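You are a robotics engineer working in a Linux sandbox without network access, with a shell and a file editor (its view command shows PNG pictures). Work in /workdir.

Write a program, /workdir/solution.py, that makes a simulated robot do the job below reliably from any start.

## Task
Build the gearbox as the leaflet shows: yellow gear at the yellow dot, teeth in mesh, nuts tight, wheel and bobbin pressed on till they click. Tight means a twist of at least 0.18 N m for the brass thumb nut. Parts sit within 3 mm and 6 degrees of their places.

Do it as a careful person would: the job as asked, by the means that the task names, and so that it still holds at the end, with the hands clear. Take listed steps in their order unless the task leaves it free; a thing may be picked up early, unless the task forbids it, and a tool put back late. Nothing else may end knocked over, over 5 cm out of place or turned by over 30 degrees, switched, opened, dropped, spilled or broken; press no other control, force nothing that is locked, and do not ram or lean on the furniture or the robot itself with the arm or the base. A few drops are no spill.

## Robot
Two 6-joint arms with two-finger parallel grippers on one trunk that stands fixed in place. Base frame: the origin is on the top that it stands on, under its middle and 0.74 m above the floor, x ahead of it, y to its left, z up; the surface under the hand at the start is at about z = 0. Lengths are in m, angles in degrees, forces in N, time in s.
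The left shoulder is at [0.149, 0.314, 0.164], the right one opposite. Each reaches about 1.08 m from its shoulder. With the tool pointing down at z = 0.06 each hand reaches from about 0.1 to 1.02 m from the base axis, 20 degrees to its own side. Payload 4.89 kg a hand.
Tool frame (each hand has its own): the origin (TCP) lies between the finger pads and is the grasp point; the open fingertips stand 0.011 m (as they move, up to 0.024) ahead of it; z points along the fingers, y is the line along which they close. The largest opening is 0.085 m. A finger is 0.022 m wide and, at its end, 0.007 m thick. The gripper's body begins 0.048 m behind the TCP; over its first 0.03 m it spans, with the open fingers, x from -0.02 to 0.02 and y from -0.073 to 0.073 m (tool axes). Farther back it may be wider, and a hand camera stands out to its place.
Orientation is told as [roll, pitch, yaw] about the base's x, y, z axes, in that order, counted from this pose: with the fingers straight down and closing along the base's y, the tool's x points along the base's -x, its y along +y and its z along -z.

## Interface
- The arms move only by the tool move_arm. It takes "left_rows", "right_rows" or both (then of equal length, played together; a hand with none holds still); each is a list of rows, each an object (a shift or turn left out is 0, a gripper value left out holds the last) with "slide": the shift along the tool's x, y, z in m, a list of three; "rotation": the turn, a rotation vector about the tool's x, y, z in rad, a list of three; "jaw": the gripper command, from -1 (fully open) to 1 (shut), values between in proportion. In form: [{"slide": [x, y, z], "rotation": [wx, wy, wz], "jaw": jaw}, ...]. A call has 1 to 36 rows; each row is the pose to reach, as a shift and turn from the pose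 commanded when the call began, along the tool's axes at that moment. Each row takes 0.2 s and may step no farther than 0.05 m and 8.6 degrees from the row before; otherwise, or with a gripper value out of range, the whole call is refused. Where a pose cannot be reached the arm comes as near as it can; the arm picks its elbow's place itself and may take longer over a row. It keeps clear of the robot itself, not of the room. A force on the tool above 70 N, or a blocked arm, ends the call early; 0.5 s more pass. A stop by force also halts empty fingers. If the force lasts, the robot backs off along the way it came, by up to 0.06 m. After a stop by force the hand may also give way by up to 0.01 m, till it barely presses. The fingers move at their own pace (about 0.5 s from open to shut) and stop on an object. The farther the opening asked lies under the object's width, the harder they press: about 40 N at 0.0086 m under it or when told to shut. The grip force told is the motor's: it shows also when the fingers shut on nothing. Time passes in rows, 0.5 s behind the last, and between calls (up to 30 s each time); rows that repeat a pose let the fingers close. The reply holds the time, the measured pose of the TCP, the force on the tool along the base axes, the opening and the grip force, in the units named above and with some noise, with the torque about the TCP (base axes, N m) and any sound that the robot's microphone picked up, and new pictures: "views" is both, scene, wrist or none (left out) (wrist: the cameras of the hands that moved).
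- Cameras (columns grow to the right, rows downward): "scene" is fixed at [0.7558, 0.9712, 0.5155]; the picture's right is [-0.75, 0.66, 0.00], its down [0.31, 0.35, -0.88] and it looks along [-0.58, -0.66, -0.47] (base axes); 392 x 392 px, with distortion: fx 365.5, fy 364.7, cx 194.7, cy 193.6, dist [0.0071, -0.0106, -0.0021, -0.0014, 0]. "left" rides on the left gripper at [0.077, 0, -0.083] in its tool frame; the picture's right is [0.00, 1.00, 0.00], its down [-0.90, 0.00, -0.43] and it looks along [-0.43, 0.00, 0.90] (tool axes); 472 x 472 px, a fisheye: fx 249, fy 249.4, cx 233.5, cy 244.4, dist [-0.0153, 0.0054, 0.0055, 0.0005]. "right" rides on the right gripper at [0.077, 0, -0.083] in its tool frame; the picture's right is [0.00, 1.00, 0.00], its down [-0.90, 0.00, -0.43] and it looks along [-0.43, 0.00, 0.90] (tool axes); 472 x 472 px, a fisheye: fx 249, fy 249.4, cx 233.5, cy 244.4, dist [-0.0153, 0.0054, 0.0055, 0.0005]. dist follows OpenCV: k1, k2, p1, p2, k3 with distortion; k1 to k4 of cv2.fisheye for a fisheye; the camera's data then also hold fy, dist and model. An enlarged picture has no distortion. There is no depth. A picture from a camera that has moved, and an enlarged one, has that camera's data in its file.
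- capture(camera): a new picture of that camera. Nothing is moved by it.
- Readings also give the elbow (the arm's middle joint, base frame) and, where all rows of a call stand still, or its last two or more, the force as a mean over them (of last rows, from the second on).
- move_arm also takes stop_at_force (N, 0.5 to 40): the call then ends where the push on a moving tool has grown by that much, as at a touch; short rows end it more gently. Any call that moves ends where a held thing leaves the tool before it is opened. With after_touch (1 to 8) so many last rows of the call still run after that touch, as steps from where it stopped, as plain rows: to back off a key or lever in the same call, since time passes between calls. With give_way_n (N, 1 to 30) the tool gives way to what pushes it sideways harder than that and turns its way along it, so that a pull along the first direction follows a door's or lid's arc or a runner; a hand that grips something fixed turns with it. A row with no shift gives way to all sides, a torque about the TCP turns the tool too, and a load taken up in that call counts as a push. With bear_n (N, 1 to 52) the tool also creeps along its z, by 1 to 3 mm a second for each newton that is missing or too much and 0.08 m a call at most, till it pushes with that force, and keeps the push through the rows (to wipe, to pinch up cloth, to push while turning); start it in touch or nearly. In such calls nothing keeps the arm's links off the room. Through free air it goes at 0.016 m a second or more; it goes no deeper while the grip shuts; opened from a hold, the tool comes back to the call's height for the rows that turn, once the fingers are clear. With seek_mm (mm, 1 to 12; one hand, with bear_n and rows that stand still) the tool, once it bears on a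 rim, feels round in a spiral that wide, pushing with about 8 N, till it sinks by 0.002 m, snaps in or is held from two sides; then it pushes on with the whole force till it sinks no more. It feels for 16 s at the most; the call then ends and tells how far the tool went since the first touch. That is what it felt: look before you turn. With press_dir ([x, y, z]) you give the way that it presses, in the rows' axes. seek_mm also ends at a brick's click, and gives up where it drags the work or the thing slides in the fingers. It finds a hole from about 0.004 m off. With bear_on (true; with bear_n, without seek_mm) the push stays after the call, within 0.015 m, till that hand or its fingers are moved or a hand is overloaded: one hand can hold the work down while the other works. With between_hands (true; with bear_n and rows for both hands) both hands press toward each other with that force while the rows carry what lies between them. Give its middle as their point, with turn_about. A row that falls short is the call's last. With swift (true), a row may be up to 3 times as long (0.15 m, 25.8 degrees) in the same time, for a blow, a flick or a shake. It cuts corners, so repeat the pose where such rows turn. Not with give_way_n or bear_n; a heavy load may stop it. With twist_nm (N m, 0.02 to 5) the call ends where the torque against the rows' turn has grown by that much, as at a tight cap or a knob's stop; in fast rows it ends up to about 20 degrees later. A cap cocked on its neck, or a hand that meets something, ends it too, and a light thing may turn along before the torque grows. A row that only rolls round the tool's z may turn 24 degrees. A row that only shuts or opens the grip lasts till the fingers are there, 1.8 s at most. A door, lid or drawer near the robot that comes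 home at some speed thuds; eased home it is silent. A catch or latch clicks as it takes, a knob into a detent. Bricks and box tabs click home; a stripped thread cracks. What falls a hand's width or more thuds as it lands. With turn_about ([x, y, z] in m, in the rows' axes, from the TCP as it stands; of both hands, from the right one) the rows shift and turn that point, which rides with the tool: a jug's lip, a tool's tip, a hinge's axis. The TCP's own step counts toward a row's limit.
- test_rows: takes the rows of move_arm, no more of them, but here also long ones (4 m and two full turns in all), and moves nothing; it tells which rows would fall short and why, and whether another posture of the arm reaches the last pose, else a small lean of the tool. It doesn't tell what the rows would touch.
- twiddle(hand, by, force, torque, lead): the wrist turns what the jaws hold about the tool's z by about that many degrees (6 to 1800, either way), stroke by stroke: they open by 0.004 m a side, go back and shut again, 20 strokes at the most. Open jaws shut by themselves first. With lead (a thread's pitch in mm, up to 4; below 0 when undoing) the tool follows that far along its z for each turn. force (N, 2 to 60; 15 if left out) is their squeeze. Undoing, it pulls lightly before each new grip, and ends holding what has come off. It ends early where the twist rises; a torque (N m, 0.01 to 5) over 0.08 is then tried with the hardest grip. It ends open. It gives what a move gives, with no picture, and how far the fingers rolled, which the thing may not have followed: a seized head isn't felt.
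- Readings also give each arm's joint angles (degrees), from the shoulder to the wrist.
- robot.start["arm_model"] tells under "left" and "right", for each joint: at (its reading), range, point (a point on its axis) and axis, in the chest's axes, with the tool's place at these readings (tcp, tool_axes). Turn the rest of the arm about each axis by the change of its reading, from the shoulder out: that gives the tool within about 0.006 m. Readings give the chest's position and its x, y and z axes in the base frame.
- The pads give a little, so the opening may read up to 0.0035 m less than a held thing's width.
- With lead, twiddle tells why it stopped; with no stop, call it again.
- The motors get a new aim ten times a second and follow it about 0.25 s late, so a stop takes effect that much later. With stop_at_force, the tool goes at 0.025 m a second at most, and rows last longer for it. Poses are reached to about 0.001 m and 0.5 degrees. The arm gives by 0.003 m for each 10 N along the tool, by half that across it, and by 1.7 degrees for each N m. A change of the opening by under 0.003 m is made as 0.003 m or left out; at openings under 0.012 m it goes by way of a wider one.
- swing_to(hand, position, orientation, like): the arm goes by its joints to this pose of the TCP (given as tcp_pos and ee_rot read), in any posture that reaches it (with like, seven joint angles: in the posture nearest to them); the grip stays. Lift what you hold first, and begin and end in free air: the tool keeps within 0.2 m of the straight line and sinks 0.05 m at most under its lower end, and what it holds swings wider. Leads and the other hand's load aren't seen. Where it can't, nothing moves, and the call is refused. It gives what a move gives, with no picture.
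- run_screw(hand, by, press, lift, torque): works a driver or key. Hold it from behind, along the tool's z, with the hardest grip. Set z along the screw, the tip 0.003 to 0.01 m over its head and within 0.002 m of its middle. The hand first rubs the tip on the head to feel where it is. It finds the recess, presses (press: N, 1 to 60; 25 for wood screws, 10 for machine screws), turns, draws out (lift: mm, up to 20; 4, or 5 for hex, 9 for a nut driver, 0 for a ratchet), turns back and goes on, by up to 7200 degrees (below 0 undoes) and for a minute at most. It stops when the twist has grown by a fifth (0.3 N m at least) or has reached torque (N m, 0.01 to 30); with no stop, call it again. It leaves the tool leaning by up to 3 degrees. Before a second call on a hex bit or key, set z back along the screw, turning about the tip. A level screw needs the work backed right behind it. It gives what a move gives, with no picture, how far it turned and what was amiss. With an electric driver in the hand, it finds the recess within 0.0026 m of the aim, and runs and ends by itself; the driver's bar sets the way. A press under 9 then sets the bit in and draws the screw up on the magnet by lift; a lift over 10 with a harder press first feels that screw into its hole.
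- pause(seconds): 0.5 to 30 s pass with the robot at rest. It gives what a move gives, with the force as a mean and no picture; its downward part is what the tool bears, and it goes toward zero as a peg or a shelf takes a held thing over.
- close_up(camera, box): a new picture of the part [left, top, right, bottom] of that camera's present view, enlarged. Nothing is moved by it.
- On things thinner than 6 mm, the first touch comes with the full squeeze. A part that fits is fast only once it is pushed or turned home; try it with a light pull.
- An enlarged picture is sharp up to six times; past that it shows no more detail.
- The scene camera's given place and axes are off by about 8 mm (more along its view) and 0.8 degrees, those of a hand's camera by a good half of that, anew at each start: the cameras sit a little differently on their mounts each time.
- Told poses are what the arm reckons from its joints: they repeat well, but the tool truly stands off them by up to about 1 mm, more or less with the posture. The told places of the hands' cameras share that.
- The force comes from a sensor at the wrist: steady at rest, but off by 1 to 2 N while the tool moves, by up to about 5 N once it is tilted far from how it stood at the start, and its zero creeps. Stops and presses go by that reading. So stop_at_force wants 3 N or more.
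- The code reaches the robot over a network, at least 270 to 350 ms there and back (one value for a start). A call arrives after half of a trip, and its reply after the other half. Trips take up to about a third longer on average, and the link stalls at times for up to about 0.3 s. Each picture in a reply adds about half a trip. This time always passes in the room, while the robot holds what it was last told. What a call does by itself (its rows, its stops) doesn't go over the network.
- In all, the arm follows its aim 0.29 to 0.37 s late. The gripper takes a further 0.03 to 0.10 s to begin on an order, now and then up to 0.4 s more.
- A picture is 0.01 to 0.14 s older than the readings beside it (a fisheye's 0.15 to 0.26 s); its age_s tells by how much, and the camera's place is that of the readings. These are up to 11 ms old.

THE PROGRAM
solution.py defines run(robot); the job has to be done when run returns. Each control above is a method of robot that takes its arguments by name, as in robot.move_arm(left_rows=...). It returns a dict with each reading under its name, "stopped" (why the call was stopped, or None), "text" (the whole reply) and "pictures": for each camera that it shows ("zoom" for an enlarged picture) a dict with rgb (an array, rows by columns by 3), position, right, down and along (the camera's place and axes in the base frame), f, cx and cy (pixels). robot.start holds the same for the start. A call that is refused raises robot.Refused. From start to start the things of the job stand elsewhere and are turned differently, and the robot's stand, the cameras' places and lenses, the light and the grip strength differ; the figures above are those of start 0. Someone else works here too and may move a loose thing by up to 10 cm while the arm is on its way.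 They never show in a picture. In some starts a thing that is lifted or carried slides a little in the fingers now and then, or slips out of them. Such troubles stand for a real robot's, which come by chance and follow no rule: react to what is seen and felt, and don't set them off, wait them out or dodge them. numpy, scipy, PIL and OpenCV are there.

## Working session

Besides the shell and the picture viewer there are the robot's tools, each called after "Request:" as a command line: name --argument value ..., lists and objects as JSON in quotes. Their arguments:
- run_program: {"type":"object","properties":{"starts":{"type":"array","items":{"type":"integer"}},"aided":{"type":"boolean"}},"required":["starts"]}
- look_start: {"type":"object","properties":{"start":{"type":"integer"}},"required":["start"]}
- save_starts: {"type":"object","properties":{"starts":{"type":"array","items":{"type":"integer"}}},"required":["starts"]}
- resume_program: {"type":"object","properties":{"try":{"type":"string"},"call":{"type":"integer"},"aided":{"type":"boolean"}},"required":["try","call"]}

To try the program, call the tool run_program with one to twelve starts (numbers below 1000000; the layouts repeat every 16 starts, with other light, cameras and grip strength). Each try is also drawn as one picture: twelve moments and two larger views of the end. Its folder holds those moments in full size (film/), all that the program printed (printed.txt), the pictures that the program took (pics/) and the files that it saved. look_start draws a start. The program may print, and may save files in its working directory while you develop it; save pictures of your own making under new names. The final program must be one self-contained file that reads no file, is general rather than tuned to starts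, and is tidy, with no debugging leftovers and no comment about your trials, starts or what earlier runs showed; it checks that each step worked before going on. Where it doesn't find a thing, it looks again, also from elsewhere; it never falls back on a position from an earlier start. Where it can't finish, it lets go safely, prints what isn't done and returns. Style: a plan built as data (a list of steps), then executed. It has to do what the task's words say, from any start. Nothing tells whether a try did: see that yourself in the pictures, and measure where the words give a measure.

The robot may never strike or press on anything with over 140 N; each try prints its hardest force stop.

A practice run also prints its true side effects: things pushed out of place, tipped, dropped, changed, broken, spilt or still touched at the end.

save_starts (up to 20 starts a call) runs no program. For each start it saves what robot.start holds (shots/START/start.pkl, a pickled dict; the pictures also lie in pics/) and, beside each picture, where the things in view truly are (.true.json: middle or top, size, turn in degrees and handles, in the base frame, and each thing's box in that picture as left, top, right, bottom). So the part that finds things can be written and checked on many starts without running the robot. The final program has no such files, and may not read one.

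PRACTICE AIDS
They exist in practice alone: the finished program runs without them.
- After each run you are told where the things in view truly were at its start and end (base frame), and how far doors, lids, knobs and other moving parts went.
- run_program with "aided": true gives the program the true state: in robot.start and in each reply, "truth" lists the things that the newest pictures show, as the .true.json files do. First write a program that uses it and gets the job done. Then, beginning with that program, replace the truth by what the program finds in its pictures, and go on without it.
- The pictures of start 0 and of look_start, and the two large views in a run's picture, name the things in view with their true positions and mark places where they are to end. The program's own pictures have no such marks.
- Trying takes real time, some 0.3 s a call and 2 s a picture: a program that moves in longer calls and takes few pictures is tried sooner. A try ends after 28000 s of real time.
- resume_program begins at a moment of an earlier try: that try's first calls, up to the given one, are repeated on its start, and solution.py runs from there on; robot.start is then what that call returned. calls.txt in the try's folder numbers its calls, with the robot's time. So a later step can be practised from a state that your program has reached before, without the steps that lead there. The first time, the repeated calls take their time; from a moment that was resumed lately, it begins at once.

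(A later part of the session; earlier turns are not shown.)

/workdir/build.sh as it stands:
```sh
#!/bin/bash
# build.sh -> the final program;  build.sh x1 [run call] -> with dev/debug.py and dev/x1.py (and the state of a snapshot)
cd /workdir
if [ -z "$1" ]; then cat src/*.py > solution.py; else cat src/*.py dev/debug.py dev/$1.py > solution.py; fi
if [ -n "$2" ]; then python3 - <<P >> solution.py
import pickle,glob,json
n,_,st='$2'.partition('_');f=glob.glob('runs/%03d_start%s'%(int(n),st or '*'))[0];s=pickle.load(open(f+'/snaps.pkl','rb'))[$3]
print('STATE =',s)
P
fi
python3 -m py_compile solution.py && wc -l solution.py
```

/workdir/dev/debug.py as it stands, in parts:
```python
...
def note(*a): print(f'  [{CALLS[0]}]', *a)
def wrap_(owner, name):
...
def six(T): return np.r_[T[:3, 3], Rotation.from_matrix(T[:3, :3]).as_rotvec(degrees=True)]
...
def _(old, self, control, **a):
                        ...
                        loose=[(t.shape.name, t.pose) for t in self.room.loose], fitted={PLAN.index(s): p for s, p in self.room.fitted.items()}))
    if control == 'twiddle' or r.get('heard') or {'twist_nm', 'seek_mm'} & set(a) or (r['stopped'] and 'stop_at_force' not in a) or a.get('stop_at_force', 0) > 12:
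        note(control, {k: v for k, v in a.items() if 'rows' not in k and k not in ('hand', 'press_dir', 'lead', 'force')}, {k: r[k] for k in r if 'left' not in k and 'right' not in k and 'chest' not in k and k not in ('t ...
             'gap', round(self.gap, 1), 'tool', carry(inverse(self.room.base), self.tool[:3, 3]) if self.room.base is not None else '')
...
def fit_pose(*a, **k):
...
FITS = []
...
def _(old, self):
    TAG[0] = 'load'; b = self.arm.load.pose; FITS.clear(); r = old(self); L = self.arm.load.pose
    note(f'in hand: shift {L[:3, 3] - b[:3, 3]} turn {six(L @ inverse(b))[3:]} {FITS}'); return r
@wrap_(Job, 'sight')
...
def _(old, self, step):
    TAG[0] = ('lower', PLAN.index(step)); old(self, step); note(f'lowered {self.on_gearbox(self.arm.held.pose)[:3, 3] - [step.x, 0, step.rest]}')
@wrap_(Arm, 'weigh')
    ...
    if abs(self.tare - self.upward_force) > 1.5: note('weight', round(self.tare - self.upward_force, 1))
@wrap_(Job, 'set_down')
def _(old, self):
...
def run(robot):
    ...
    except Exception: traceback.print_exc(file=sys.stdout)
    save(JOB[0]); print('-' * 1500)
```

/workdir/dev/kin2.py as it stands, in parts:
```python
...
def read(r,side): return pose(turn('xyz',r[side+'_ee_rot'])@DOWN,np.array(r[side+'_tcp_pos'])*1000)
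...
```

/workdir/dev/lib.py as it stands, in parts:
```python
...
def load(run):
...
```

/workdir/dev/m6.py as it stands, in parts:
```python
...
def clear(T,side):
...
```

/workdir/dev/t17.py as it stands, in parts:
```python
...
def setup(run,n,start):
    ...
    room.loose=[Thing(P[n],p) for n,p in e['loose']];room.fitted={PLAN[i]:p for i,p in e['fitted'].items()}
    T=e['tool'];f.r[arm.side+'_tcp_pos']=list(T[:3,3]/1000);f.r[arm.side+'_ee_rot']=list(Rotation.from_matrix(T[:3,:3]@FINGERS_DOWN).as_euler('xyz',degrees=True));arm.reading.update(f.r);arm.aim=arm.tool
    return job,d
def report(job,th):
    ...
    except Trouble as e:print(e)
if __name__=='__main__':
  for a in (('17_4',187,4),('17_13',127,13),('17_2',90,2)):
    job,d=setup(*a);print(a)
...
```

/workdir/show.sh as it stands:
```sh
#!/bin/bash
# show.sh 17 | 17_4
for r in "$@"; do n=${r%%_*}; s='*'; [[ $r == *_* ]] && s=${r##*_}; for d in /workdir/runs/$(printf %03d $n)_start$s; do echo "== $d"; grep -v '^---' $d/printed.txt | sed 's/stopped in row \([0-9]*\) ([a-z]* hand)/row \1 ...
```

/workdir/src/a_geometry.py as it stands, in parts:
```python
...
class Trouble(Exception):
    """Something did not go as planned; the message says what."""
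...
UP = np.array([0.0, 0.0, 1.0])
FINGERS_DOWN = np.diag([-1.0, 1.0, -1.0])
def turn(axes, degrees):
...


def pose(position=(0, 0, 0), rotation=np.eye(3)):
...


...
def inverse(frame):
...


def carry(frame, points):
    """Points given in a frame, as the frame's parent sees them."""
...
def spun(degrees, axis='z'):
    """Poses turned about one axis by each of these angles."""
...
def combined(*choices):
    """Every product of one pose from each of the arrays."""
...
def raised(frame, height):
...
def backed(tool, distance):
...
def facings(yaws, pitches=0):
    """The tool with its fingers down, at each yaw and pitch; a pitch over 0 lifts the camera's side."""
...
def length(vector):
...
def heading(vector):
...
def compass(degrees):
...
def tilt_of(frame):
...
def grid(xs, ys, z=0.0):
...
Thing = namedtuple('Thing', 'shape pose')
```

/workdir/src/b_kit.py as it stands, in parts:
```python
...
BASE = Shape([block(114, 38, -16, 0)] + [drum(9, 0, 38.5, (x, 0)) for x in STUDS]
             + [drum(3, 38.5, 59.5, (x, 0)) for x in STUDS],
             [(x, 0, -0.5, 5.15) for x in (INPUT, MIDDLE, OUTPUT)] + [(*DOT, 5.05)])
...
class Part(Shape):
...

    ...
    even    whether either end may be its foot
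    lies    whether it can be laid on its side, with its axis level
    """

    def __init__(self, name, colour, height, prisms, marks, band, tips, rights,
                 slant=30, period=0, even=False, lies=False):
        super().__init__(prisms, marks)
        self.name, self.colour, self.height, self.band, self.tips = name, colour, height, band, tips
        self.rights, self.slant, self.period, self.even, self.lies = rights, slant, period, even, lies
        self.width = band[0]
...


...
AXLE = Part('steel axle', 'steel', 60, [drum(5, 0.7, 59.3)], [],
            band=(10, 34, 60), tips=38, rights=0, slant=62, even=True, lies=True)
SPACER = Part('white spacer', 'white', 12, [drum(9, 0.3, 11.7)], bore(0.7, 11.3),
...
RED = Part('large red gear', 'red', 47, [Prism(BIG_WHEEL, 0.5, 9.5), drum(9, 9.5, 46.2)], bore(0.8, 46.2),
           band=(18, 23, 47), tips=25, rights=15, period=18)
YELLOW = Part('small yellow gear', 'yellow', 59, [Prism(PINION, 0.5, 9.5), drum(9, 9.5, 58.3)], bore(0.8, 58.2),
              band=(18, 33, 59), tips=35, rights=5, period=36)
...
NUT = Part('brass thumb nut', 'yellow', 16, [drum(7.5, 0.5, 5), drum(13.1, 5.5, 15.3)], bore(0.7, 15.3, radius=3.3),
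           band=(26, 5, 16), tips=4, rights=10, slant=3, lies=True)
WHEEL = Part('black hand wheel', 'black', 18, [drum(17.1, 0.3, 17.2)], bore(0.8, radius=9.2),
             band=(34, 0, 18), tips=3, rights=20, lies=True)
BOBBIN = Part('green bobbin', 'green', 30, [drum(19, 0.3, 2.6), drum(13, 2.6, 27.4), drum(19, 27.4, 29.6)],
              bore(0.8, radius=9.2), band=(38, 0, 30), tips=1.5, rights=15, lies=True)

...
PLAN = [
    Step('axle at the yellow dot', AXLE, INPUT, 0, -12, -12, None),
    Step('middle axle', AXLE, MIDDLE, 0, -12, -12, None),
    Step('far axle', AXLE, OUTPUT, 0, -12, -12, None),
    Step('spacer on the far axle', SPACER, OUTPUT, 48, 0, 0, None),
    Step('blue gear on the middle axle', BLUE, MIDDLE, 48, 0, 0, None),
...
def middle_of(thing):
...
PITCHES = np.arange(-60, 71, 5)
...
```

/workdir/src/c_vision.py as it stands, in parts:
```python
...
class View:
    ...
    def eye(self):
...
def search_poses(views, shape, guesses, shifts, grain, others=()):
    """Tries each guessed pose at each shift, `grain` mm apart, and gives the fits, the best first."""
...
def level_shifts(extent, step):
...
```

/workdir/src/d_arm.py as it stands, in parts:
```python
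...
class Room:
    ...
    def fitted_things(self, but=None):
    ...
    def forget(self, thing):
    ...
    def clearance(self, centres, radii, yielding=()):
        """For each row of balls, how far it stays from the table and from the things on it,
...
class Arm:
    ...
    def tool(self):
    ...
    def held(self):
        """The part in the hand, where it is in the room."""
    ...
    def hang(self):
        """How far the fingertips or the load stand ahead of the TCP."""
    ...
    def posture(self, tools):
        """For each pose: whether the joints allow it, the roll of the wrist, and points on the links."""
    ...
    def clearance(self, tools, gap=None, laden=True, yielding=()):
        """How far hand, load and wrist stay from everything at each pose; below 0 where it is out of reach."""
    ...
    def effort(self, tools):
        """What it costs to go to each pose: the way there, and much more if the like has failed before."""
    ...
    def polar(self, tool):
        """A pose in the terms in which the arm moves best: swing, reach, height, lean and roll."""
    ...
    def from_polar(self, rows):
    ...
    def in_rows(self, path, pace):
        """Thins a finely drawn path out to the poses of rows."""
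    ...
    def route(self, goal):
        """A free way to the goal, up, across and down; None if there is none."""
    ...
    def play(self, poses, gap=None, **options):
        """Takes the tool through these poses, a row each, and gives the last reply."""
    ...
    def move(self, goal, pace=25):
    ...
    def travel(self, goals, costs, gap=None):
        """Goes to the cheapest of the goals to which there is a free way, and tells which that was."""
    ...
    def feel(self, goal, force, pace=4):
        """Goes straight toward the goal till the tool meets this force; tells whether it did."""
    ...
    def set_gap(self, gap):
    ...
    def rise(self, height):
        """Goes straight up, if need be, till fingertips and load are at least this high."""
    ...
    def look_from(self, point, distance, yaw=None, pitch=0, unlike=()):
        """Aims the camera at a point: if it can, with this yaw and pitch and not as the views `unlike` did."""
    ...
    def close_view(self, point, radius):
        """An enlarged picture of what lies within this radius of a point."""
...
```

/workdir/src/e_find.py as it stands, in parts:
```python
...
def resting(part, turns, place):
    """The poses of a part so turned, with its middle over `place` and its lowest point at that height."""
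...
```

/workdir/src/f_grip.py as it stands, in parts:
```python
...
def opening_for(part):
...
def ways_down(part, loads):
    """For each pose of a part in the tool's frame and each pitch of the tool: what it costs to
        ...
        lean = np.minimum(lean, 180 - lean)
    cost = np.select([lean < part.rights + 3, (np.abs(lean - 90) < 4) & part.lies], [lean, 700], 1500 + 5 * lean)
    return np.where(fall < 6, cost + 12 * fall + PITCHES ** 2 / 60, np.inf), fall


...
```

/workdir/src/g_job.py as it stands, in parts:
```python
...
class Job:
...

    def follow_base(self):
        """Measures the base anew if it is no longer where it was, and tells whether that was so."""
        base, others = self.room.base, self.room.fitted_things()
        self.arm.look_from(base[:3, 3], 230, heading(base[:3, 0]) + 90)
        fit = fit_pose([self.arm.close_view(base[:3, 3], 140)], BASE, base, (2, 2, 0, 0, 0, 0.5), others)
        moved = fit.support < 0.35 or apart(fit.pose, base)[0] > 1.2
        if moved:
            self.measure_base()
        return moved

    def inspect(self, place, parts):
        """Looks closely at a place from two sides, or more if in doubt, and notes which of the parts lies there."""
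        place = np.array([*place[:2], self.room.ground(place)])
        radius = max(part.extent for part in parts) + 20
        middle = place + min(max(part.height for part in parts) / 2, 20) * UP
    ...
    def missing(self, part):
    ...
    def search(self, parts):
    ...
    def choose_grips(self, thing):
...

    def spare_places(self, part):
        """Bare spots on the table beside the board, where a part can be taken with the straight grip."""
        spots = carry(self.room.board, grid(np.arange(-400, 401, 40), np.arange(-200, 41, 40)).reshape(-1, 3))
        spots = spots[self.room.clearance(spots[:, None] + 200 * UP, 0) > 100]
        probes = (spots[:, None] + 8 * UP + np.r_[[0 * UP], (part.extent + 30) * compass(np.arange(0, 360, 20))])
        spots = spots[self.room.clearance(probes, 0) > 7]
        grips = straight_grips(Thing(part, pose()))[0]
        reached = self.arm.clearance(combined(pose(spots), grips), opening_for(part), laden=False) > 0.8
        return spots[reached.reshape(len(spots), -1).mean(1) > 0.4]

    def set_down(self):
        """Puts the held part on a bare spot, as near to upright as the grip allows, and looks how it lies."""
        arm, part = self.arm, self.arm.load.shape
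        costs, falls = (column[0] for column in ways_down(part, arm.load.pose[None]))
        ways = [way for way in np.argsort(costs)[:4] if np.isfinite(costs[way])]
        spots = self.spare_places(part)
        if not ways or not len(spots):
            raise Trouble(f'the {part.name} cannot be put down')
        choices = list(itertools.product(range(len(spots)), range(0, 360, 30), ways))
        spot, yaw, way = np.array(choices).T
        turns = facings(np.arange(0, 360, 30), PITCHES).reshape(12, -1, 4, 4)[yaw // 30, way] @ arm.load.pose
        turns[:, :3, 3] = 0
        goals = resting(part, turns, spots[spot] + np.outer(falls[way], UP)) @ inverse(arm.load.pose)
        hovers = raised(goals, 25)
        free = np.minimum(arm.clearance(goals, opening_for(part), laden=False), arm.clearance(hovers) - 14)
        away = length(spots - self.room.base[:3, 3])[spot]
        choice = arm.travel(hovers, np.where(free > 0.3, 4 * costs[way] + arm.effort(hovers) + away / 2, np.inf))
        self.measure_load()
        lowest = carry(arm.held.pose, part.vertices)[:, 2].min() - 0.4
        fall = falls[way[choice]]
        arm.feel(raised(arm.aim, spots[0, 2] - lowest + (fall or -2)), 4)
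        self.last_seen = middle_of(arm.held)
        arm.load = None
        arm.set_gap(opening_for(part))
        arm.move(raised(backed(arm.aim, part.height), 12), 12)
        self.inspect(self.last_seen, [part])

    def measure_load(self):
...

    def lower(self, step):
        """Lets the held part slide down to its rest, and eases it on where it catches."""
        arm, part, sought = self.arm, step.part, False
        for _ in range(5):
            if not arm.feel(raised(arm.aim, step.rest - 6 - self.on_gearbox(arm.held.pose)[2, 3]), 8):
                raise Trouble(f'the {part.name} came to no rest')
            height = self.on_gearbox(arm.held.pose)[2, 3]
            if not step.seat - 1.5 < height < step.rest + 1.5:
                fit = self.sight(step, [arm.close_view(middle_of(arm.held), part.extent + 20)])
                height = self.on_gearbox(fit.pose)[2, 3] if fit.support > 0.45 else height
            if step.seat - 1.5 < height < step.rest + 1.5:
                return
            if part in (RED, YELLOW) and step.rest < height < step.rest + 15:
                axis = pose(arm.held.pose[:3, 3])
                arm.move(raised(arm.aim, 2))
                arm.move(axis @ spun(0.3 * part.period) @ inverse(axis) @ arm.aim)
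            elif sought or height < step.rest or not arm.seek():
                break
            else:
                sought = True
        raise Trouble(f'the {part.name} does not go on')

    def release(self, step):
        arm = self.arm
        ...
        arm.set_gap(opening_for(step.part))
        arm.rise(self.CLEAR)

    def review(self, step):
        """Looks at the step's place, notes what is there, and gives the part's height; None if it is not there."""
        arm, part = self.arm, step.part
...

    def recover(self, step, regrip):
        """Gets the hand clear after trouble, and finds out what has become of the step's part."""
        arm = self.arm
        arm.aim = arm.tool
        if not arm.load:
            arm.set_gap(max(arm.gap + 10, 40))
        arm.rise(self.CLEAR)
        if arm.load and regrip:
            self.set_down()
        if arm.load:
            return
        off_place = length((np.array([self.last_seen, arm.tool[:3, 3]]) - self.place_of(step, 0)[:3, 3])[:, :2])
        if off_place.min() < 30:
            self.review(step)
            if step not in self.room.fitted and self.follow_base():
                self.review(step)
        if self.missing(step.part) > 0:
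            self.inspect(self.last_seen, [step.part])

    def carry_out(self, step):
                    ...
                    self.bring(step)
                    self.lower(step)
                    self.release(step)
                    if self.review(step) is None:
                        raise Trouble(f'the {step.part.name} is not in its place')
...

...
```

View /workdir/pics/a.png

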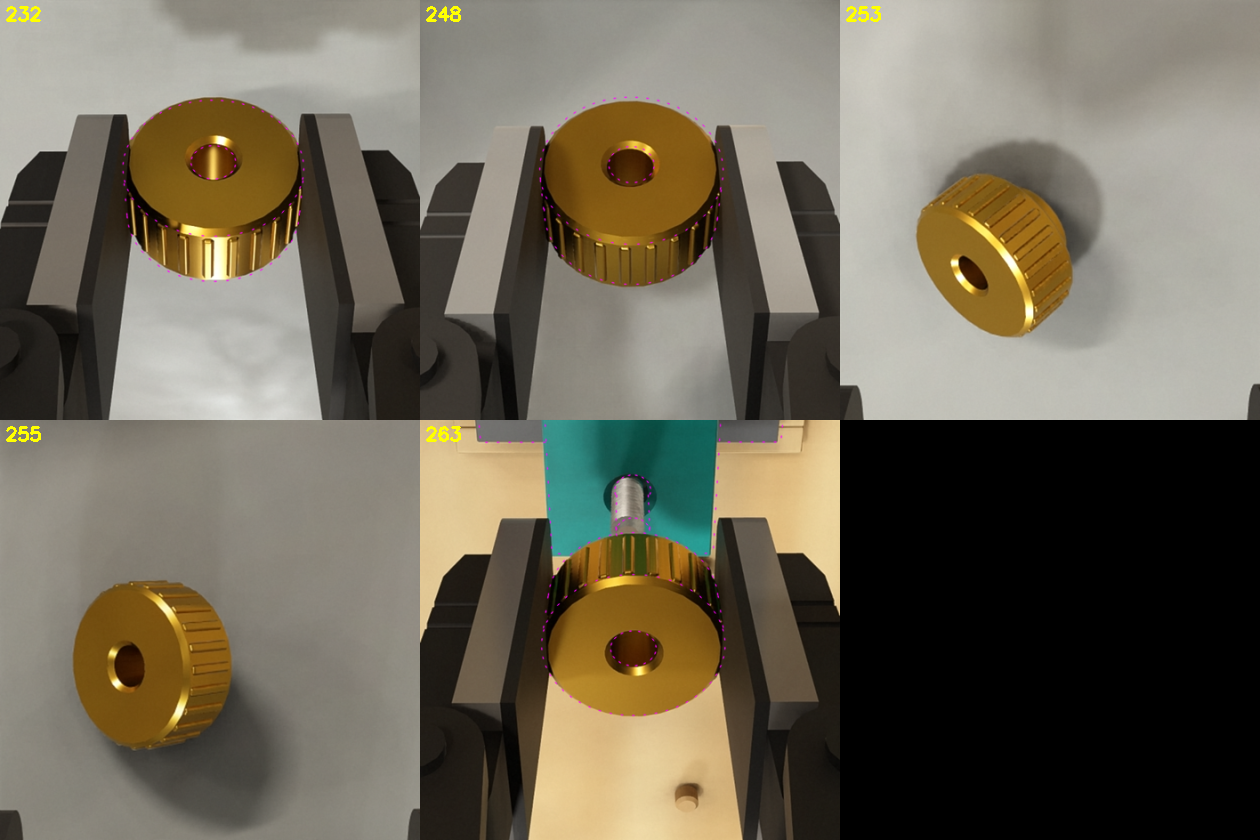

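```bash
cd /workdir && cat > dev/sub.py <<'E'
def sub(f,a,b):
    f='/workdir/src/'+[x for x in __import__('os').listdir('/workdir/src') if x.startswith(f+'_')][0]
    s=open(f).read();assert s.count(a)==1,(f,a,s.count(a));open(f,'w').write(s.replace(a,b))
def method(f,name,new):
    """replace a whole def (method or function)"""
    import re
    f='/workdir/src/'+[x for x in __import__('os').listdir('/workdir/src') if x.startswith(f+'_')][0]
    s=open(f).read();m=re.search(r'^( *)def '+name+r'\(.*?(?=\n+(?:\1(?:def |@|# |class )|[^ \n])|\n*\Z)',s,re.S|re.M);assert m,name
    open(f,'w').write(s[:m.start()]+new.strip('\n')+s[m.end():])
E
python3 - <<'E'
exec(open('dev/sub.py').read())
sub('b',"    lies    whether it can be laid on its side, with its axis level\n","    rests   the other leans at which it can be put down\n")
sub('b',"even=False, lies=False):","even=False, rests=()):")
sub('b',"self.even, self.lies = rights, slant, period, even, lies","self.even, self.rests = rights, slant, period, even, rests")
sub('b',"even=True, lies=True)","even=True, rests=(90,))")
sub('b',"slant=3, lies=True)","slant=3, rests=(44, 90))")
sub('b',"rights=20, lies=True)","rights=20, rests=(90,))")
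sub('b',"rights=15, lies=True)","rights=15, rests=(90,))")
sub('f',"""    cost = np.select([lean < part.rights + 3, (np.abs(lean - 90) < 4) & part.lies], [lean, 700], 1500 + 5 * lean)
    return np.where(fall < 6, cost + 12 * fall + PITCHES ** 2 / 60, np.inf), fall
""","""    cost = np.select([lean < part.rights + 3] + [np.abs(lean - rest) < 4 for rest in part.rests],
                     [lean] + [rest ** 2 / 12 for rest in part.rests], 1500 + 5 * lean)
    return np.where(fall < 6, cost + 25 * fall + PITCHES ** 2 / 60, np.inf), fall
""")
method('d','seek','''
    def work_in(self):
        """Bears down, then feels round in ever wider spirals, till the load sinks in; tells whether it did."""
        start, down = self.tool, [float(-part) for part in self.aim[2, :3]]
        for options in ({'bear_n': 13}, {'bear_n': 9, 'seek_mm': 2.5}, {'bear_n': 9, 'seek_mm': 5}):
            self.play(np.array([self.aim] * 6), press_dir=down, **options)
            if self.tool[2, 3] < start[2, 3] - 4:
                return True
            self.play(np.array([raised(start, 3)] * 3))
        return False
''')
method('g','follow_base','''
    def follow_base(self):
        """Measures anew where the base stands, since work on it can push it along."""
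        base, views = self.room.base, []
        for x, yaw in ((-70, 0), (70, 180)):
            self.arm.look_from(carry(base, (x, 0, 0)), 220, heading(base[:3, 0]) + yaw)
            views.append(self.arm.close_view(carry(base, (x / 2, 0, 0)), 150))
        others = self.room.fitted_things() + ([self.arm.held] if self.arm.load else [])
        rough = search_poses(views, BASE, base @ spun(np.arange(-6, 6.1, 1.5)), level_shifts(24, 1.5), 3, others)[0]
        fits = [fit_pose(views, BASE, guess, (3, 3, 0, 0, 0, 1), others) for guess in (base, rough.pose)]
        fit = max(fits, key=lambda fit: fit.support)
        if fit.support > 0.3:
            self.room.base = fit.pose
''')
method('g','spare_places','''
    def spare_places(self, part):
        """Bare spots on the table beside the board, each with a yaw at which the hand can tilt both ways there."""
        spots = carry(self.room.board, grid(np.arange(-440, 441, 40), np.arange(-240, 41, 40)).reshape(-1, 3))
        spots = spots[self.room.clearance(spots[:, None] + 200 * UP, 0) > 100]
        probes = spots[:, None] + 8 * UP + np.r_[[0 * UP], (part.extent + 35) * compass(np.arange(0, 360, 20))]
        places = combined(pose(spots[self.room.clearance(probes, 0) > 7]), spun(np.arange(0, 360, 30)))
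        tilted = combined(raised(places, 40), facings(0, (-45, 0, 45)))
        return places[(self.arm.clearance(tilted, opening_for(part), laden=False) > 0).reshape(-1, 3).all(1)]
''')
method('g','set_down','''
    def set_down(self):
        """Puts the held part on a bare spot, as near to upright as the grip allows, and looks how it lies."""
        arm, part = self.arm, self.arm.load.shape
        costs, falls = (column[0] for column in ways_down(part, arm.load.pose[None]))
        ways = [way for way in np.argsort(costs)[:4] if np.isfinite(costs[way])]
        places = self.spare_places(part)
        if not ways or not len(places):
            raise Trouble(f'the {part.name} cannot be put down')
        costs, falls = np.tile(costs[ways], len(places)), np.tile(falls[ways], len(places))
        spots = np.repeat(places[:, :3, 3], len(ways), 0)
        turns = pose(rotation=combined(places, facings(0, PITCHES[ways]), arm.load.pose)[:, :3, :3])
        goals = resting(part, turns, spots + np.outer(falls, UP)) @ inverse(arm.load.pose)
        hovers = raised(goals, 25)
        free = np.minimum(arm.clearance(goals, opening_for(part), laden=False), arm.clearance(hovers) - 14)
        costs = (4 * costs + arm.effort(hovers) + length(spots - self.room.base[:3, 3]) / 2
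                 + 200 * (length(spots - self.last_seen) < 50))
        choice = arm.travel(hovers, np.where(free > 0.3, costs, np.inf))
        self.measure_load()
        lowest = carry(arm.held.pose, part.vertices)[:, 2].min() - 0.4
        arm.feel(raised(arm.aim, spots[choice, 2] - lowest + (falls[choice] or -2)), 4)
        self.last_seen = middle_of(arm.held)
        arm.load = None
        arm.set_gap(opening_for(part))
        arm.move(raised(backed(arm.aim, part.height), 12), 12)
        self.inspect(self.last_seen, [part])
''')
method('g','lower','''
    def lower(self, step):
        """Lets the held part slide down to its rest, and eases it on where it catches; tells whether it caught."""
        arm, part, worked = self.arm, step.part, False
        for attempt in range(5):
            if not arm.feel(raised(arm.aim, step.rest - 6 - self.on_gearbox(arm.held.pose)[2, 3]), 8):
                raise Trouble(f'the {part.name} came to no rest')
            height = self.on_gearbox(arm.held.pose)[2, 3]
            if not step.seat - 2 < height < step.rest + 2:
                fit = self.sight(step, [arm.close_view(middle_of(arm.held), part.extent + 20)])
                height = self.on_gearbox(fit.pose)[2, 3] if fit.support > 0.45 else height
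            if step.seat - 2 < height < step.rest + 2.5:
                return attempt > 0
            if part in (RED, YELLOW) and step.rest < height < step.rest + 15:
                axis = pose(arm.held.pose[:3, 3])
                arm.move(raised(arm.aim, 2))
                arm.move(axis @ spun(0.3 * part.period) @ inverse(axis) @ arm.aim)
            elif worked or height < step.rest or not arm.work_in():
                break
            else:
                worked = True
        raise Trouble(f'the {part.name} does not go on')
''')
method('g','recover','''
    def recover(self, step, regrip):
        """Gets the hand clear after trouble, and finds out what has become of the base and the step's part."""
        arm = self.arm
        arm.aim = arm.tool
        off_place = length((np.array([self.last_seen, arm.tool[:3, 3]]) - self.place_of(step, 0)[:3, 3])[:, :2])
        if not arm.load:
            arm.set_gap(max(arm.gap + 10, 40))
        arm.rise(self.CLEAR)
        if off_place.min() < 30:
            self.follow_base()
            if not arm.load:
                self.review(step)
        if arm.load and regrip:
            self.set_down()
        elif not arm.load and self.missing(step.part) > 0:
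            self.inspect(self.last_seen, [step.part])
''')
sub('g',"""                    self.lower(step)
                    self.release(step)
""","""                    caught = self.lower(step)
                    self.release(step)
                    if caught:
                        self.follow_base()
""")
sub('g',"""        arm.rise(self.CLEAR)
        height = self.review(step)
""","""        arm.rise(self.CLEAR)
        self.follow_base()
        height = self.review(step)
""")
s=open('dev/debug.py').read()
s=s.replace("""TAG[0] = ('lower', PLAN.index(step)); old(self, step); note(f'lowered {self.on_gearbox(self.arm.held.pose)[:3, 3] - [step.x, 0, step.rest]}')""","""TAG[0] = ('lower', PLAN.index(step)); r = old(self, step); note(f'lowered {self.on_gearbox(self.arm.held.pose)[:3, 3] - [step.x, 0, step.rest]}'); return r
@wrap_(Job, 'follow_base')
def _(old, self):
    TAG[0] = 'follow'; b = self.room.base; FITS.clear(); old(self); note('base moved', six(inverse(b) @ self.room.base)[[0, 1, 5]], FITS)""")
s=s.replace("{'twist_nm', 'seek_mm'}","{'twist_nm', 'bear_n'}").replace("and k not in ('text',","and 'head' not in k and k not in ('time', 'text',")
s=s.replace("note(f'in hand: shift","note(f'in hand: tool {180 - tilt_of(self.arm.tool):.0f} lean {tilt_of(self.arm.held.pose):.0f} shift")
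s=s.replace("print('-' * 1500)","print('-' * 1500)")
open('dev/debug.py','w').write(s)
E
./build.sh; cat > dev/t18.py <<'E'
exec(open('dev/t17.py').read().split("if __name__=='__main__':\n  for a")[0])
# play the regrip chain on the model
def chain(job,th):
    arm=job.arm;part=th.shape;room=job.room
    for k in range(4):
        report(job,th)
        g,costs,h,gap=job.choose_grips(th);i=costs.argmin();room.forget(th);arm.load=Thing(part,inverse(g[i]));job.last_seen=middle_of(th)
        if 180-tilt_of(g[i])<part.slant+3: arm.load=None;return
        T=raised(th.pose@g[i],20);arm.robot.r[arm.side+'_tcp_pos']=list(T[:3,3]/1000);arm.robot.r[arm.side+'_ee_rot']=list(Rotation.from_matrix(T[:3,:3]@FINGERS_DOWN).as_euler('xyz',degrees=True));arm.reading.update(arm.robot.r);arm.aim=arm.tool
        got=[];job.measure_load=lambda:got.append(arm.held);job.inspect=lambda *a:0;t=time.time();n=len(job.spare_places(part))
        job.set_down();H=got[0].pose;R=H[:3,:3]
        L=tilt_of(H)
        if part.even and L>90:R=R@turn('x',180);L=180-L
        if L<part.rights+3:R=np.eye(3)
        th=Thing(part,resting(part,pose(rotation=R)[None],middle_of(got[0])*[1,1,0])[0]);room.loose.append(th);print('   put at',middle_of(th),'lean',round(L),n,round(time.time()-t,1))
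for a in (('18_20',187,4),('17_13',127,13),('18_18',90,2)):
    job,d=setup(*a);print(a)
    for th in list(job.room.loose):
        if tilt_of(th.pose)>30:chain(job,th)
    if a[2]!=4:
      for part,R in((AXLE,turn('x',90)),(WHEEL,turn('x',180)),(BOBBIN,turn('x',90)),(YELLOW,turn('x',100)),(RED,turn('x',122))):
        th=Thing(part,resting(part,pose(rotation=R)[None],carry(job.room.board,(250*(1 if a[2]==2 else -1),-190,0)))[0]);job.room.loose.append(th)
        try:chain(job,th)
        except Trouble as e:print(e);job.room.forget(th);job.arm.load=None
E
python3 dev/t18.py
```

```text
1636 solution.py
('18_20', 187, 4)
brass thumb nut tilt 89 gap 39 1 1022 slant 120 tool 31 [-8.17  0.   12.53] down 30 690.0 0.0 free [1.1] 0.4
   put at [ -73.96 -173.31   13.5 ] lean 90 213 1.3
brass thumb nut tilt 90 gap 39 928 306 slant 65 tool 25 [-5.27  0.   21.84] down 55 60.0 0.0 free [5.6] 1.3
   put at [ 293.6  -597.69    7.9 ] lean 10 213 1.3
brass thumb nut tilt 0 gap 39 22 16 slant 0 tool 0 [ 0.    0.   19.78] down 0 0.0 0.0 free [4.8] 0.0
white spacer tilt 88 gap 31 65 371 slant 115 tool 27 [-0.    0.   22.65] down -40 63.0 0.5 free [2.4] 0.3
   put at [ -73.96 -173.31    6.1 ] lean 25 215 1.3
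white spacer tilt 0 gap 31 23 18 slant 0 tool 0 [ 0.    0.   20.65] down 0 0.0 0.0 free [2.9] 0.0
('17_13', 127, 13)
brass thumb nut tilt 180 gap 39 327 1073 slant 130 tool 50 [-4.08  0.   20.68] down -40 706.0 0.2 free [1.5] 1.0Traceback (most recent call last):
  File "/workdir/dev/t18.py", line 19, in <module>
    if tilt_of(th.pose)>30:chain(job,th)
                           ~~~~~^^^^^^^^
  File "/workdir/dev/t18.py", line 11, in chain
    job.set_down();H=got[0].pose;R=H[:3,:3]
    ~~~~~~~~~~~~^^
  File "<string>", line 1370, in set_down
  File "<string>", line 912, in travel
Trouble: there is no free way to where the hand is needed
```

```bash
cd /workdir && sed -i "s/        T=raised(th.pose@g\[i\],20);/        arm.robot.r[arm.side+'_finger_gap']=part.width\/1000;T=raised(th.pose@g[i],20);/" dev/t18.py && python3 dev/t18.py 2>&1 | tail -42
```

```text
('18_20', 187, 4)
brass thumb nut tilt 89 gap 39 1 1022 slant 120 tool 31 [-8.17  0.   12.53] down 30 690.0 0.0 free [1.1] 0.4
   put at [ -73.96 -173.31   13.5 ] lean 90 213 1.2
brass thumb nut tilt 90 gap 39 928 306 slant 65 tool 25 [-5.27  0.   21.84] down 55 60.0 0.0 free [5.6] 1.4
   put at [ 293.6  -597.69    7.9 ] lean 10 213 1.3
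brass thumb nut tilt 0 gap 39 22 16 slant 0 tool 0 [ 0.    0.   19.78] down 0 0.0 0.0 free [4.8] 0.0
white spacer tilt 88 gap 31 65 371 slant 115 tool 27 [-0.    0.   22.65] down -40 63.0 0.5 free [2.4] 0.3
   put at [ -73.96 -173.31    6.1 ] lean 25 215 1.4
white spacer tilt 0 gap 31 23 18 slant 0 tool 0 [ 0.    0.   20.65] down 0 0.0 0.0 free [2.9] 0.0
('17_13', 127, 13)
brass thumb nut tilt 180 gap 39 327 1073 slant 130 tool 50 [-4.08  0.   20.68] down -40 706.0 0.2 free [1.5] 1.0
Traceback (most recent call last):
  File "/workdir/dev/t18.py", line 19, in <module>
    if tilt_of(th.pose)>30:chain(job,th)
                           ~~~~~^^^^^^^^
  File "/workdir/dev/t18.py", line 11, in chain
    job.set_down();H=got[0].pose;R=H[:3,:3]
    ~~~~~~~~~~~~^^
  File "<string>", line 1370, in set_down
  File "<string>", line 912, in travel
Trouble: there is no free way to where the hand is needed
```

```bash
cd /workdir && cat > dev/t19.py <<'E'
exec(open('dev/t18.py').read().split("for a in (('18_20'")[0])
job,d=setup('17_13',127,13);arm=job.arm
old=arm.travel
def tr(goals,costs,gap=None):
    print(len(goals),np.isfinite(costs).sum(),arm.polar(arm.aim),arm.clearance(arm.tool[None]))
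    for i in np.argsort(costs)[:25:4]:
        g=goals[i];print(round(costs[i]),g[:3,3],arm.polar(g),arm.posture(g[None])[1],arm.clearance(g[None]),arm.route(g) is not None)
    return old(goals,costs,gap)
arm.travel=tr
for th in list(job.room.loose):
    if tilt_of(th.pose)>100:chain(job,th)
E
python3 dev/t19.py 2>&1 | head -20
```

```text
brass thumb nut tilt 180 gap 39 327 1073 slant 130 tool 50 [-4.08  0.   20.68] down -40 706.0 0.2 free [1.5] 1.1
892 814 [-31.16 279.15  44.62  -0.24   0.84  16.19] [20.7]
3176 [440.6  625.88  52.09] [ 38.77 280.52  52.09   0.25  -0.65  21.23] [16.58] [25.63] False
3196 [363.96 651.96  52.09] [ 39.45 283.11  52.09   0.54  -0.44  50.55] [42.95] [25.63] False
3204 [440.6  682.45  52.09] [ 46.96 299.9   52.09   0.16  -0.68  13.04] [10.06] [25.63] False
3213 [372.17 597.59  52.09] [ 26.26 368.49  52.09   0.7    0.05  93.74] [94.88] [25.63] False
3217 [420.53 651.96  52.09] [ 33.31 343.1   52.09   0.58  -0.38  56.69] [49.38] [25.63] False
3228 [462.88 660.18  52.09] [ 56.54 283.23  52.09  -0.31  -0.62 -26.54] [-20.93] [25.63] False
3229 [525.45 654.17  52.09] [ 33.97 376.93  52.09   0.31  -0.63  26.03] [20.51] [25.63] False
Traceback (most recent call last):
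  File "/workdir/dev/t19.py", line 11, in <module>
    if tilt_of(th.pose)>100:chain(job,th)
                            ~~~~~^^^^^^^^
  File "<string>", line 11, in chain
  File "<string>", line 1370, in set_down
  File "/workdir/dev/t19.py", line 8, in tr
    return old(goals,costs,gap)
  File "<string>", line 912, in travel
Trouble: there is no free way to where the hand is needed
```

```bash
cd /workdir && cat > dev/t19.py <<'E'
exec(open('dev/t18.py').read().split("for a in (('18_20'")[0])
job,d=setup('17_13',127,13);arm=self=job.arm
old=arm.travel
def tr(goals,costs,gap=None):
    goal=goals[costs.argmin()]
    start, end = self.polar(self.aim), self.polar(goal)
    for height in self.hang() + np.array([85, 140, 250]):
            corners = np.array([start, start, end, end])
            corners[1:3, 2] = np.maximum(corners[1:3, 2], height)
            up, across, down = (self.from_polar(np.linspace(a, b, 961)) for a, b in zip(corners, corners[1:]))
            print(self.clearance(up[::120]).round(),self.clearance(across[::64]).round(),self.clearance(down[::120]).round())
    return old(goals,costs,gap)
arm.travel=tr
for th in list(job.room.loose):
    if tilt_of(th.pose)>100:chain(job,th)
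E
python3 dev/t19.py 2>&1 | head -5
```

```text
brass thumb nut tilt 180 gap 39 327 1073 slant 130 tool 50 [-4.08  0.   20.68] down -40 706.0 0.2 free [1.5] 1.1
[  21.   28.   35.   43.   48.   54.   60.   67. -100.] [-100.   54.   53.   44.    9.   12.   50.   55.   25.    7.   20.   25.   63.   69.   66.   67.] [67. 65. 63. 61. 60. 51. 43. 34. 26.]
[  21.   33.   46.   55.   66. -100. -100. -100. -100.] [-100. -100.   98.   77.   59.   54.   80.   92.   65.   54.   70.   77.   98.  102.   92.   84.] [84. 77. 72. 68. 66. 62. 56. 41. 26.]
[  21.   44.   63. -100. -100. -100.   90.  101.  114.] [114. 118. 123. 129. 138. 150. 164. 181. 166. 162. 170. 183. 196. 188. 174. 159.] [159. 136. 114.  96.  81.  70.  65.  55.  26.]
Traceback (most recent call last):
```

```bash
cd /workdir && python3 - <<'E'
exec(open('dev/sub.py').read())
method('d','route','''
    def route(self, goal):
        """A free way to the goal, up, across and down, if need be with the hand upright between; else None."""
        start, end = self.polar(self.aim), self.polar(goal)
        margin = np.clip(self.clearance(np.array([self.tool, goal])).min() - 1, -50, 10)
        for upright, height in itertools.product(([], [1], [2], [1, 2]), (85, 110, 140, 190, 250, 320)):
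            corners = np.array([start, start, end, end])
            corners[1:3, 2] = np.maximum(corners[1:3, 2], self.hang() + height)
            corners[upright, 3:5] = 0
            up, across, down = (self.from_polar(np.linspace(a, b, 961)) for a, b in zip(corners, corners[1:]))
            if (self.clearance(across[::16]).min() > 14 and self.clearance(np.r_[up[::40], down[::40]]).min() > margin
                    and np.abs(np.diff(self.posture(np.r_[up, across, down][::16])[1])).max() < 90):
                return np.concatenate([self.in_rows(up, 30), self.in_rows(across, 42), self.in_rows(down, 20)])
        return None
''')
E
./build.sh; python3 dev/t18.py 2>&1 | tail -n +10
```

```text
1637 solution.py
('17_13', 127, 13)
brass thumb nut tilt 180 gap 39 327 1073 slant 130 tool 50 [-4.08  0.   20.68] down -40 706.0 0.2 free [1.5] 1.0
   put at [448.81 640.1   13.5 ] lean 90 223 1.5
brass thumb nut tilt 90 gap 39 799 294 slant 55 tool 35 [ 2.05 -0.   22.22] down -45 44.0 0.0 free [5.6] 1.2
   put at [448.81 696.67   7.9 ] lean 10 223 1.3
brass thumb nut tilt 0 gap 39 22 16 slant 0 tool 0 [ 0.    0.   19.78] down 0 0.0 0.0 free [5.] 0.0
white spacer tilt 89 gap 31 22 368 slant 120 tool 31 [ 0.    0.   22.65] down -35 45.0 0.0 free [2.3] 0.2
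   put at [533.67 611.82   6.1 ] lean 25 225 1.3
white spacer tilt 0 gap 31 22 15 slant 0 tool 0 [ 0.    0.   20.65] down 0 0.0 0.0 free [3.1] 0.0
steel axle tilt 90 gap 23 551 352 slant 70 tool 20 [-6.87  0.   26.21] down 70 82.0 0.0 free [1.4] 0.9
   put at [279.11 583.52  29.7 ] lean 0 223 1.6
steel axle tilt 0 gap 23 22 21 slant 0 tool 0 [ 0.    0.   32.12] down 0 0.0 0.0 free [6.5] 0.0
black hand wheel tilt 180 gap 47 1389 954 slant 135 tool 45 [-6.    0.   18.12] down -45 709.0 0.0 free [2.8] 2.6
   put at [363.96 668.38  17.5 ] lean 90 223 1.3
black hand wheel tilt 90 gap 47 1232 256 slant 65 tool 25 [-0.   -0.   18.12] down -45 54.0 0.0 free [6.6] 1.6
   put at [420.53 668.38   9.1 ] lean 20 223 1.2
black hand wheel tilt 0 gap 47 22 17 slant 0 tool 0 [ 0.    0.   17.12] down 0 0.0 0.0 free [4.7] 0.0
green bobbin tilt 90 gap 51 1363 258 slant 65 tool 25 [-3.    0.   12.64] down 50 57.0 0.0 free [6.2] 2.3
   put at [279.11 583.52  15.1 ] lean 15 223 1.7
green bobbin tilt 0 gap 51 1500 48 slant 0 tool 0 [ 6.    0.   10.14] down 0 0.0 0.0 free [4.4] 6.7
small yellow gear tilt 100 gap 31 1415 306 slant 75 tool 25 [-9.66 -0.   25.24] down 70 87.0 0.0 free [6.5] 2.0
   put at [279.11 583.52  29.4 ] lean 5 223 1.7
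small yellow gear tilt 0 gap 31 9 22 slant 0 tool 0 [ 0.    0.   29.65] down 0 0.0 0.0 free [6.5] 0.0
large red gear tilt 122 gap 31 246 1941 slant 100 tool 22 [-11.42   0.    18.2 ] down 70 1732.0 0.0 free [5.8] 2.1
   put at [279.11 583.52  36.35] lean 30 223 2.3
large red gear tilt 30 gap 31 18 88 slant 0 tool 30 [ 0.    0.   25.65] down 0 0.0 0.0 free [6.5] 0.0
('18_18', 90, 2)
brass thumb nut tilt 61 gap 39 35 437 slant 80 tool 19 [-5.46 -0.   22.72] down 35 182.0 0.0 free [2.7] 0.4
   put at [ -74.2  -174.07   11.42] lean 45 168 1.1
brass thumb nut tilt 45 gap 39 983 189 slant 0 tool 45 [ 6.   -0.   19.28] down 0 0.0 0.0 free [5.8] 1.4
steel axle tilt 90 gap 23 521 325 slant 30 tool 60 [-0.75  0.   33.21] down -30 15.0 0.0 free [1.2] 0.9
black hand wheel tilt 180 gap 47 1401 996 slant 135 tool 45 [-6.    0.   18.12] down -45 709.0 0.0 free [2.8] 2.7
   put at [ 351.45 -653.68   17.5 ] lean 90 168 1.1
black hand wheel tilt 90 gap 47 1132 257 slant 65 tool 25 [-0.   -0.   18.12] down -45 54.0 0.0 free [6.6] 1.4
   put at [ 436.38 -681.72    9.1 ] lean 20 168 1.0
black hand wheel tilt 0 gap 47 22 17 slant 0 tool 0 [ 0.    0.   17.12] down 0 0.0 0.0 free [5.1] 0.0
green bobbin tilt 90 gap 51 1497 179 slant 25 tool 65 [-3.17  0.    8.84] down -10 17.0 0.0 free [2.3] 2.1
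small yellow gear tilt 100 gap 31 1456 274 slant 65 tool 35 [12.06  0.   25.38] down -60 65.0 0.0 free [2.6] 2.0
   put at [ 351.45 -653.68   29.4 ] lean 5 168 1.0
small yellow gear tilt 0 gap 31 10 23 slant 0 tool 0 [ 0.    0.   29.65] down 0 0.0 0.0 free [6.5] 0.0
large red gear tilt 122 gap 31 955 317 slant 70 tool 52 [10.44  0.   23.14] down -55 65.0 0.0 free [3.1] 2.3
   put at [ 351.45 -653.68   23.4 ] lean 15 149 1.0
large red gear tilt 0 gap 31 19 20 slant 0 tool 0 [ 0.    0.   25.65] down 0 0.0 0.0 free [6.5] 0.0
```

```bash
cd /workdir && sed -i "s/print('-' \* 1500)/print('-' * 2600)/" dev/debug.py && ./build.sh x0 && cat > brief.sh <<'E'
#!/bin/bash
# only what is out of the ordinary
/workdir/show.sh "$@" | python3 -c "
import sys,re
step=''
for l in sys.stdin:
    l=l.rstrip()
    if '(snap' in l: step=l;continue
    odd=not l.startswith(' [') or 'set down' in l or 'bear_n' in l or 'left the' in l or 'weight' in l and abs(float(l.split()[-1]))>2.4 or 'overview' in l and '[15]' not in l
    if 'inspect' in l: odd=('-> [' in l) or not re.search(r'tilt [012] ',l) or step!=''
    if 'picked' in l: odd='slant 0 tool 0' not in l and 'slant 0 tool 1 ' not in l
    if 'sight' in l: odd=float(l.split()[-1])<0.52
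    if 'in hand' in l: odd=l.count(',')>0 or 'lean 0 ' not in l and 'lean 1 ' not in l
    if 'base moved' in l: odd=max(abs(float(x)) for x in re.findall(r'-?\d+\.\d*',l.split('moved')[1].split(']')[0]))>0.7 or float(re.findall(r'0\.\d+',l)[-1])<0.45
    if 'move_arm' in l and 'stop_at' not in l and 'twist' not in l: odd=True
    if odd:
        if step: print(step);step=''
        print(l[:190])
"
E
chmod +x brief.sh
```

```text
1730 solution.py
```

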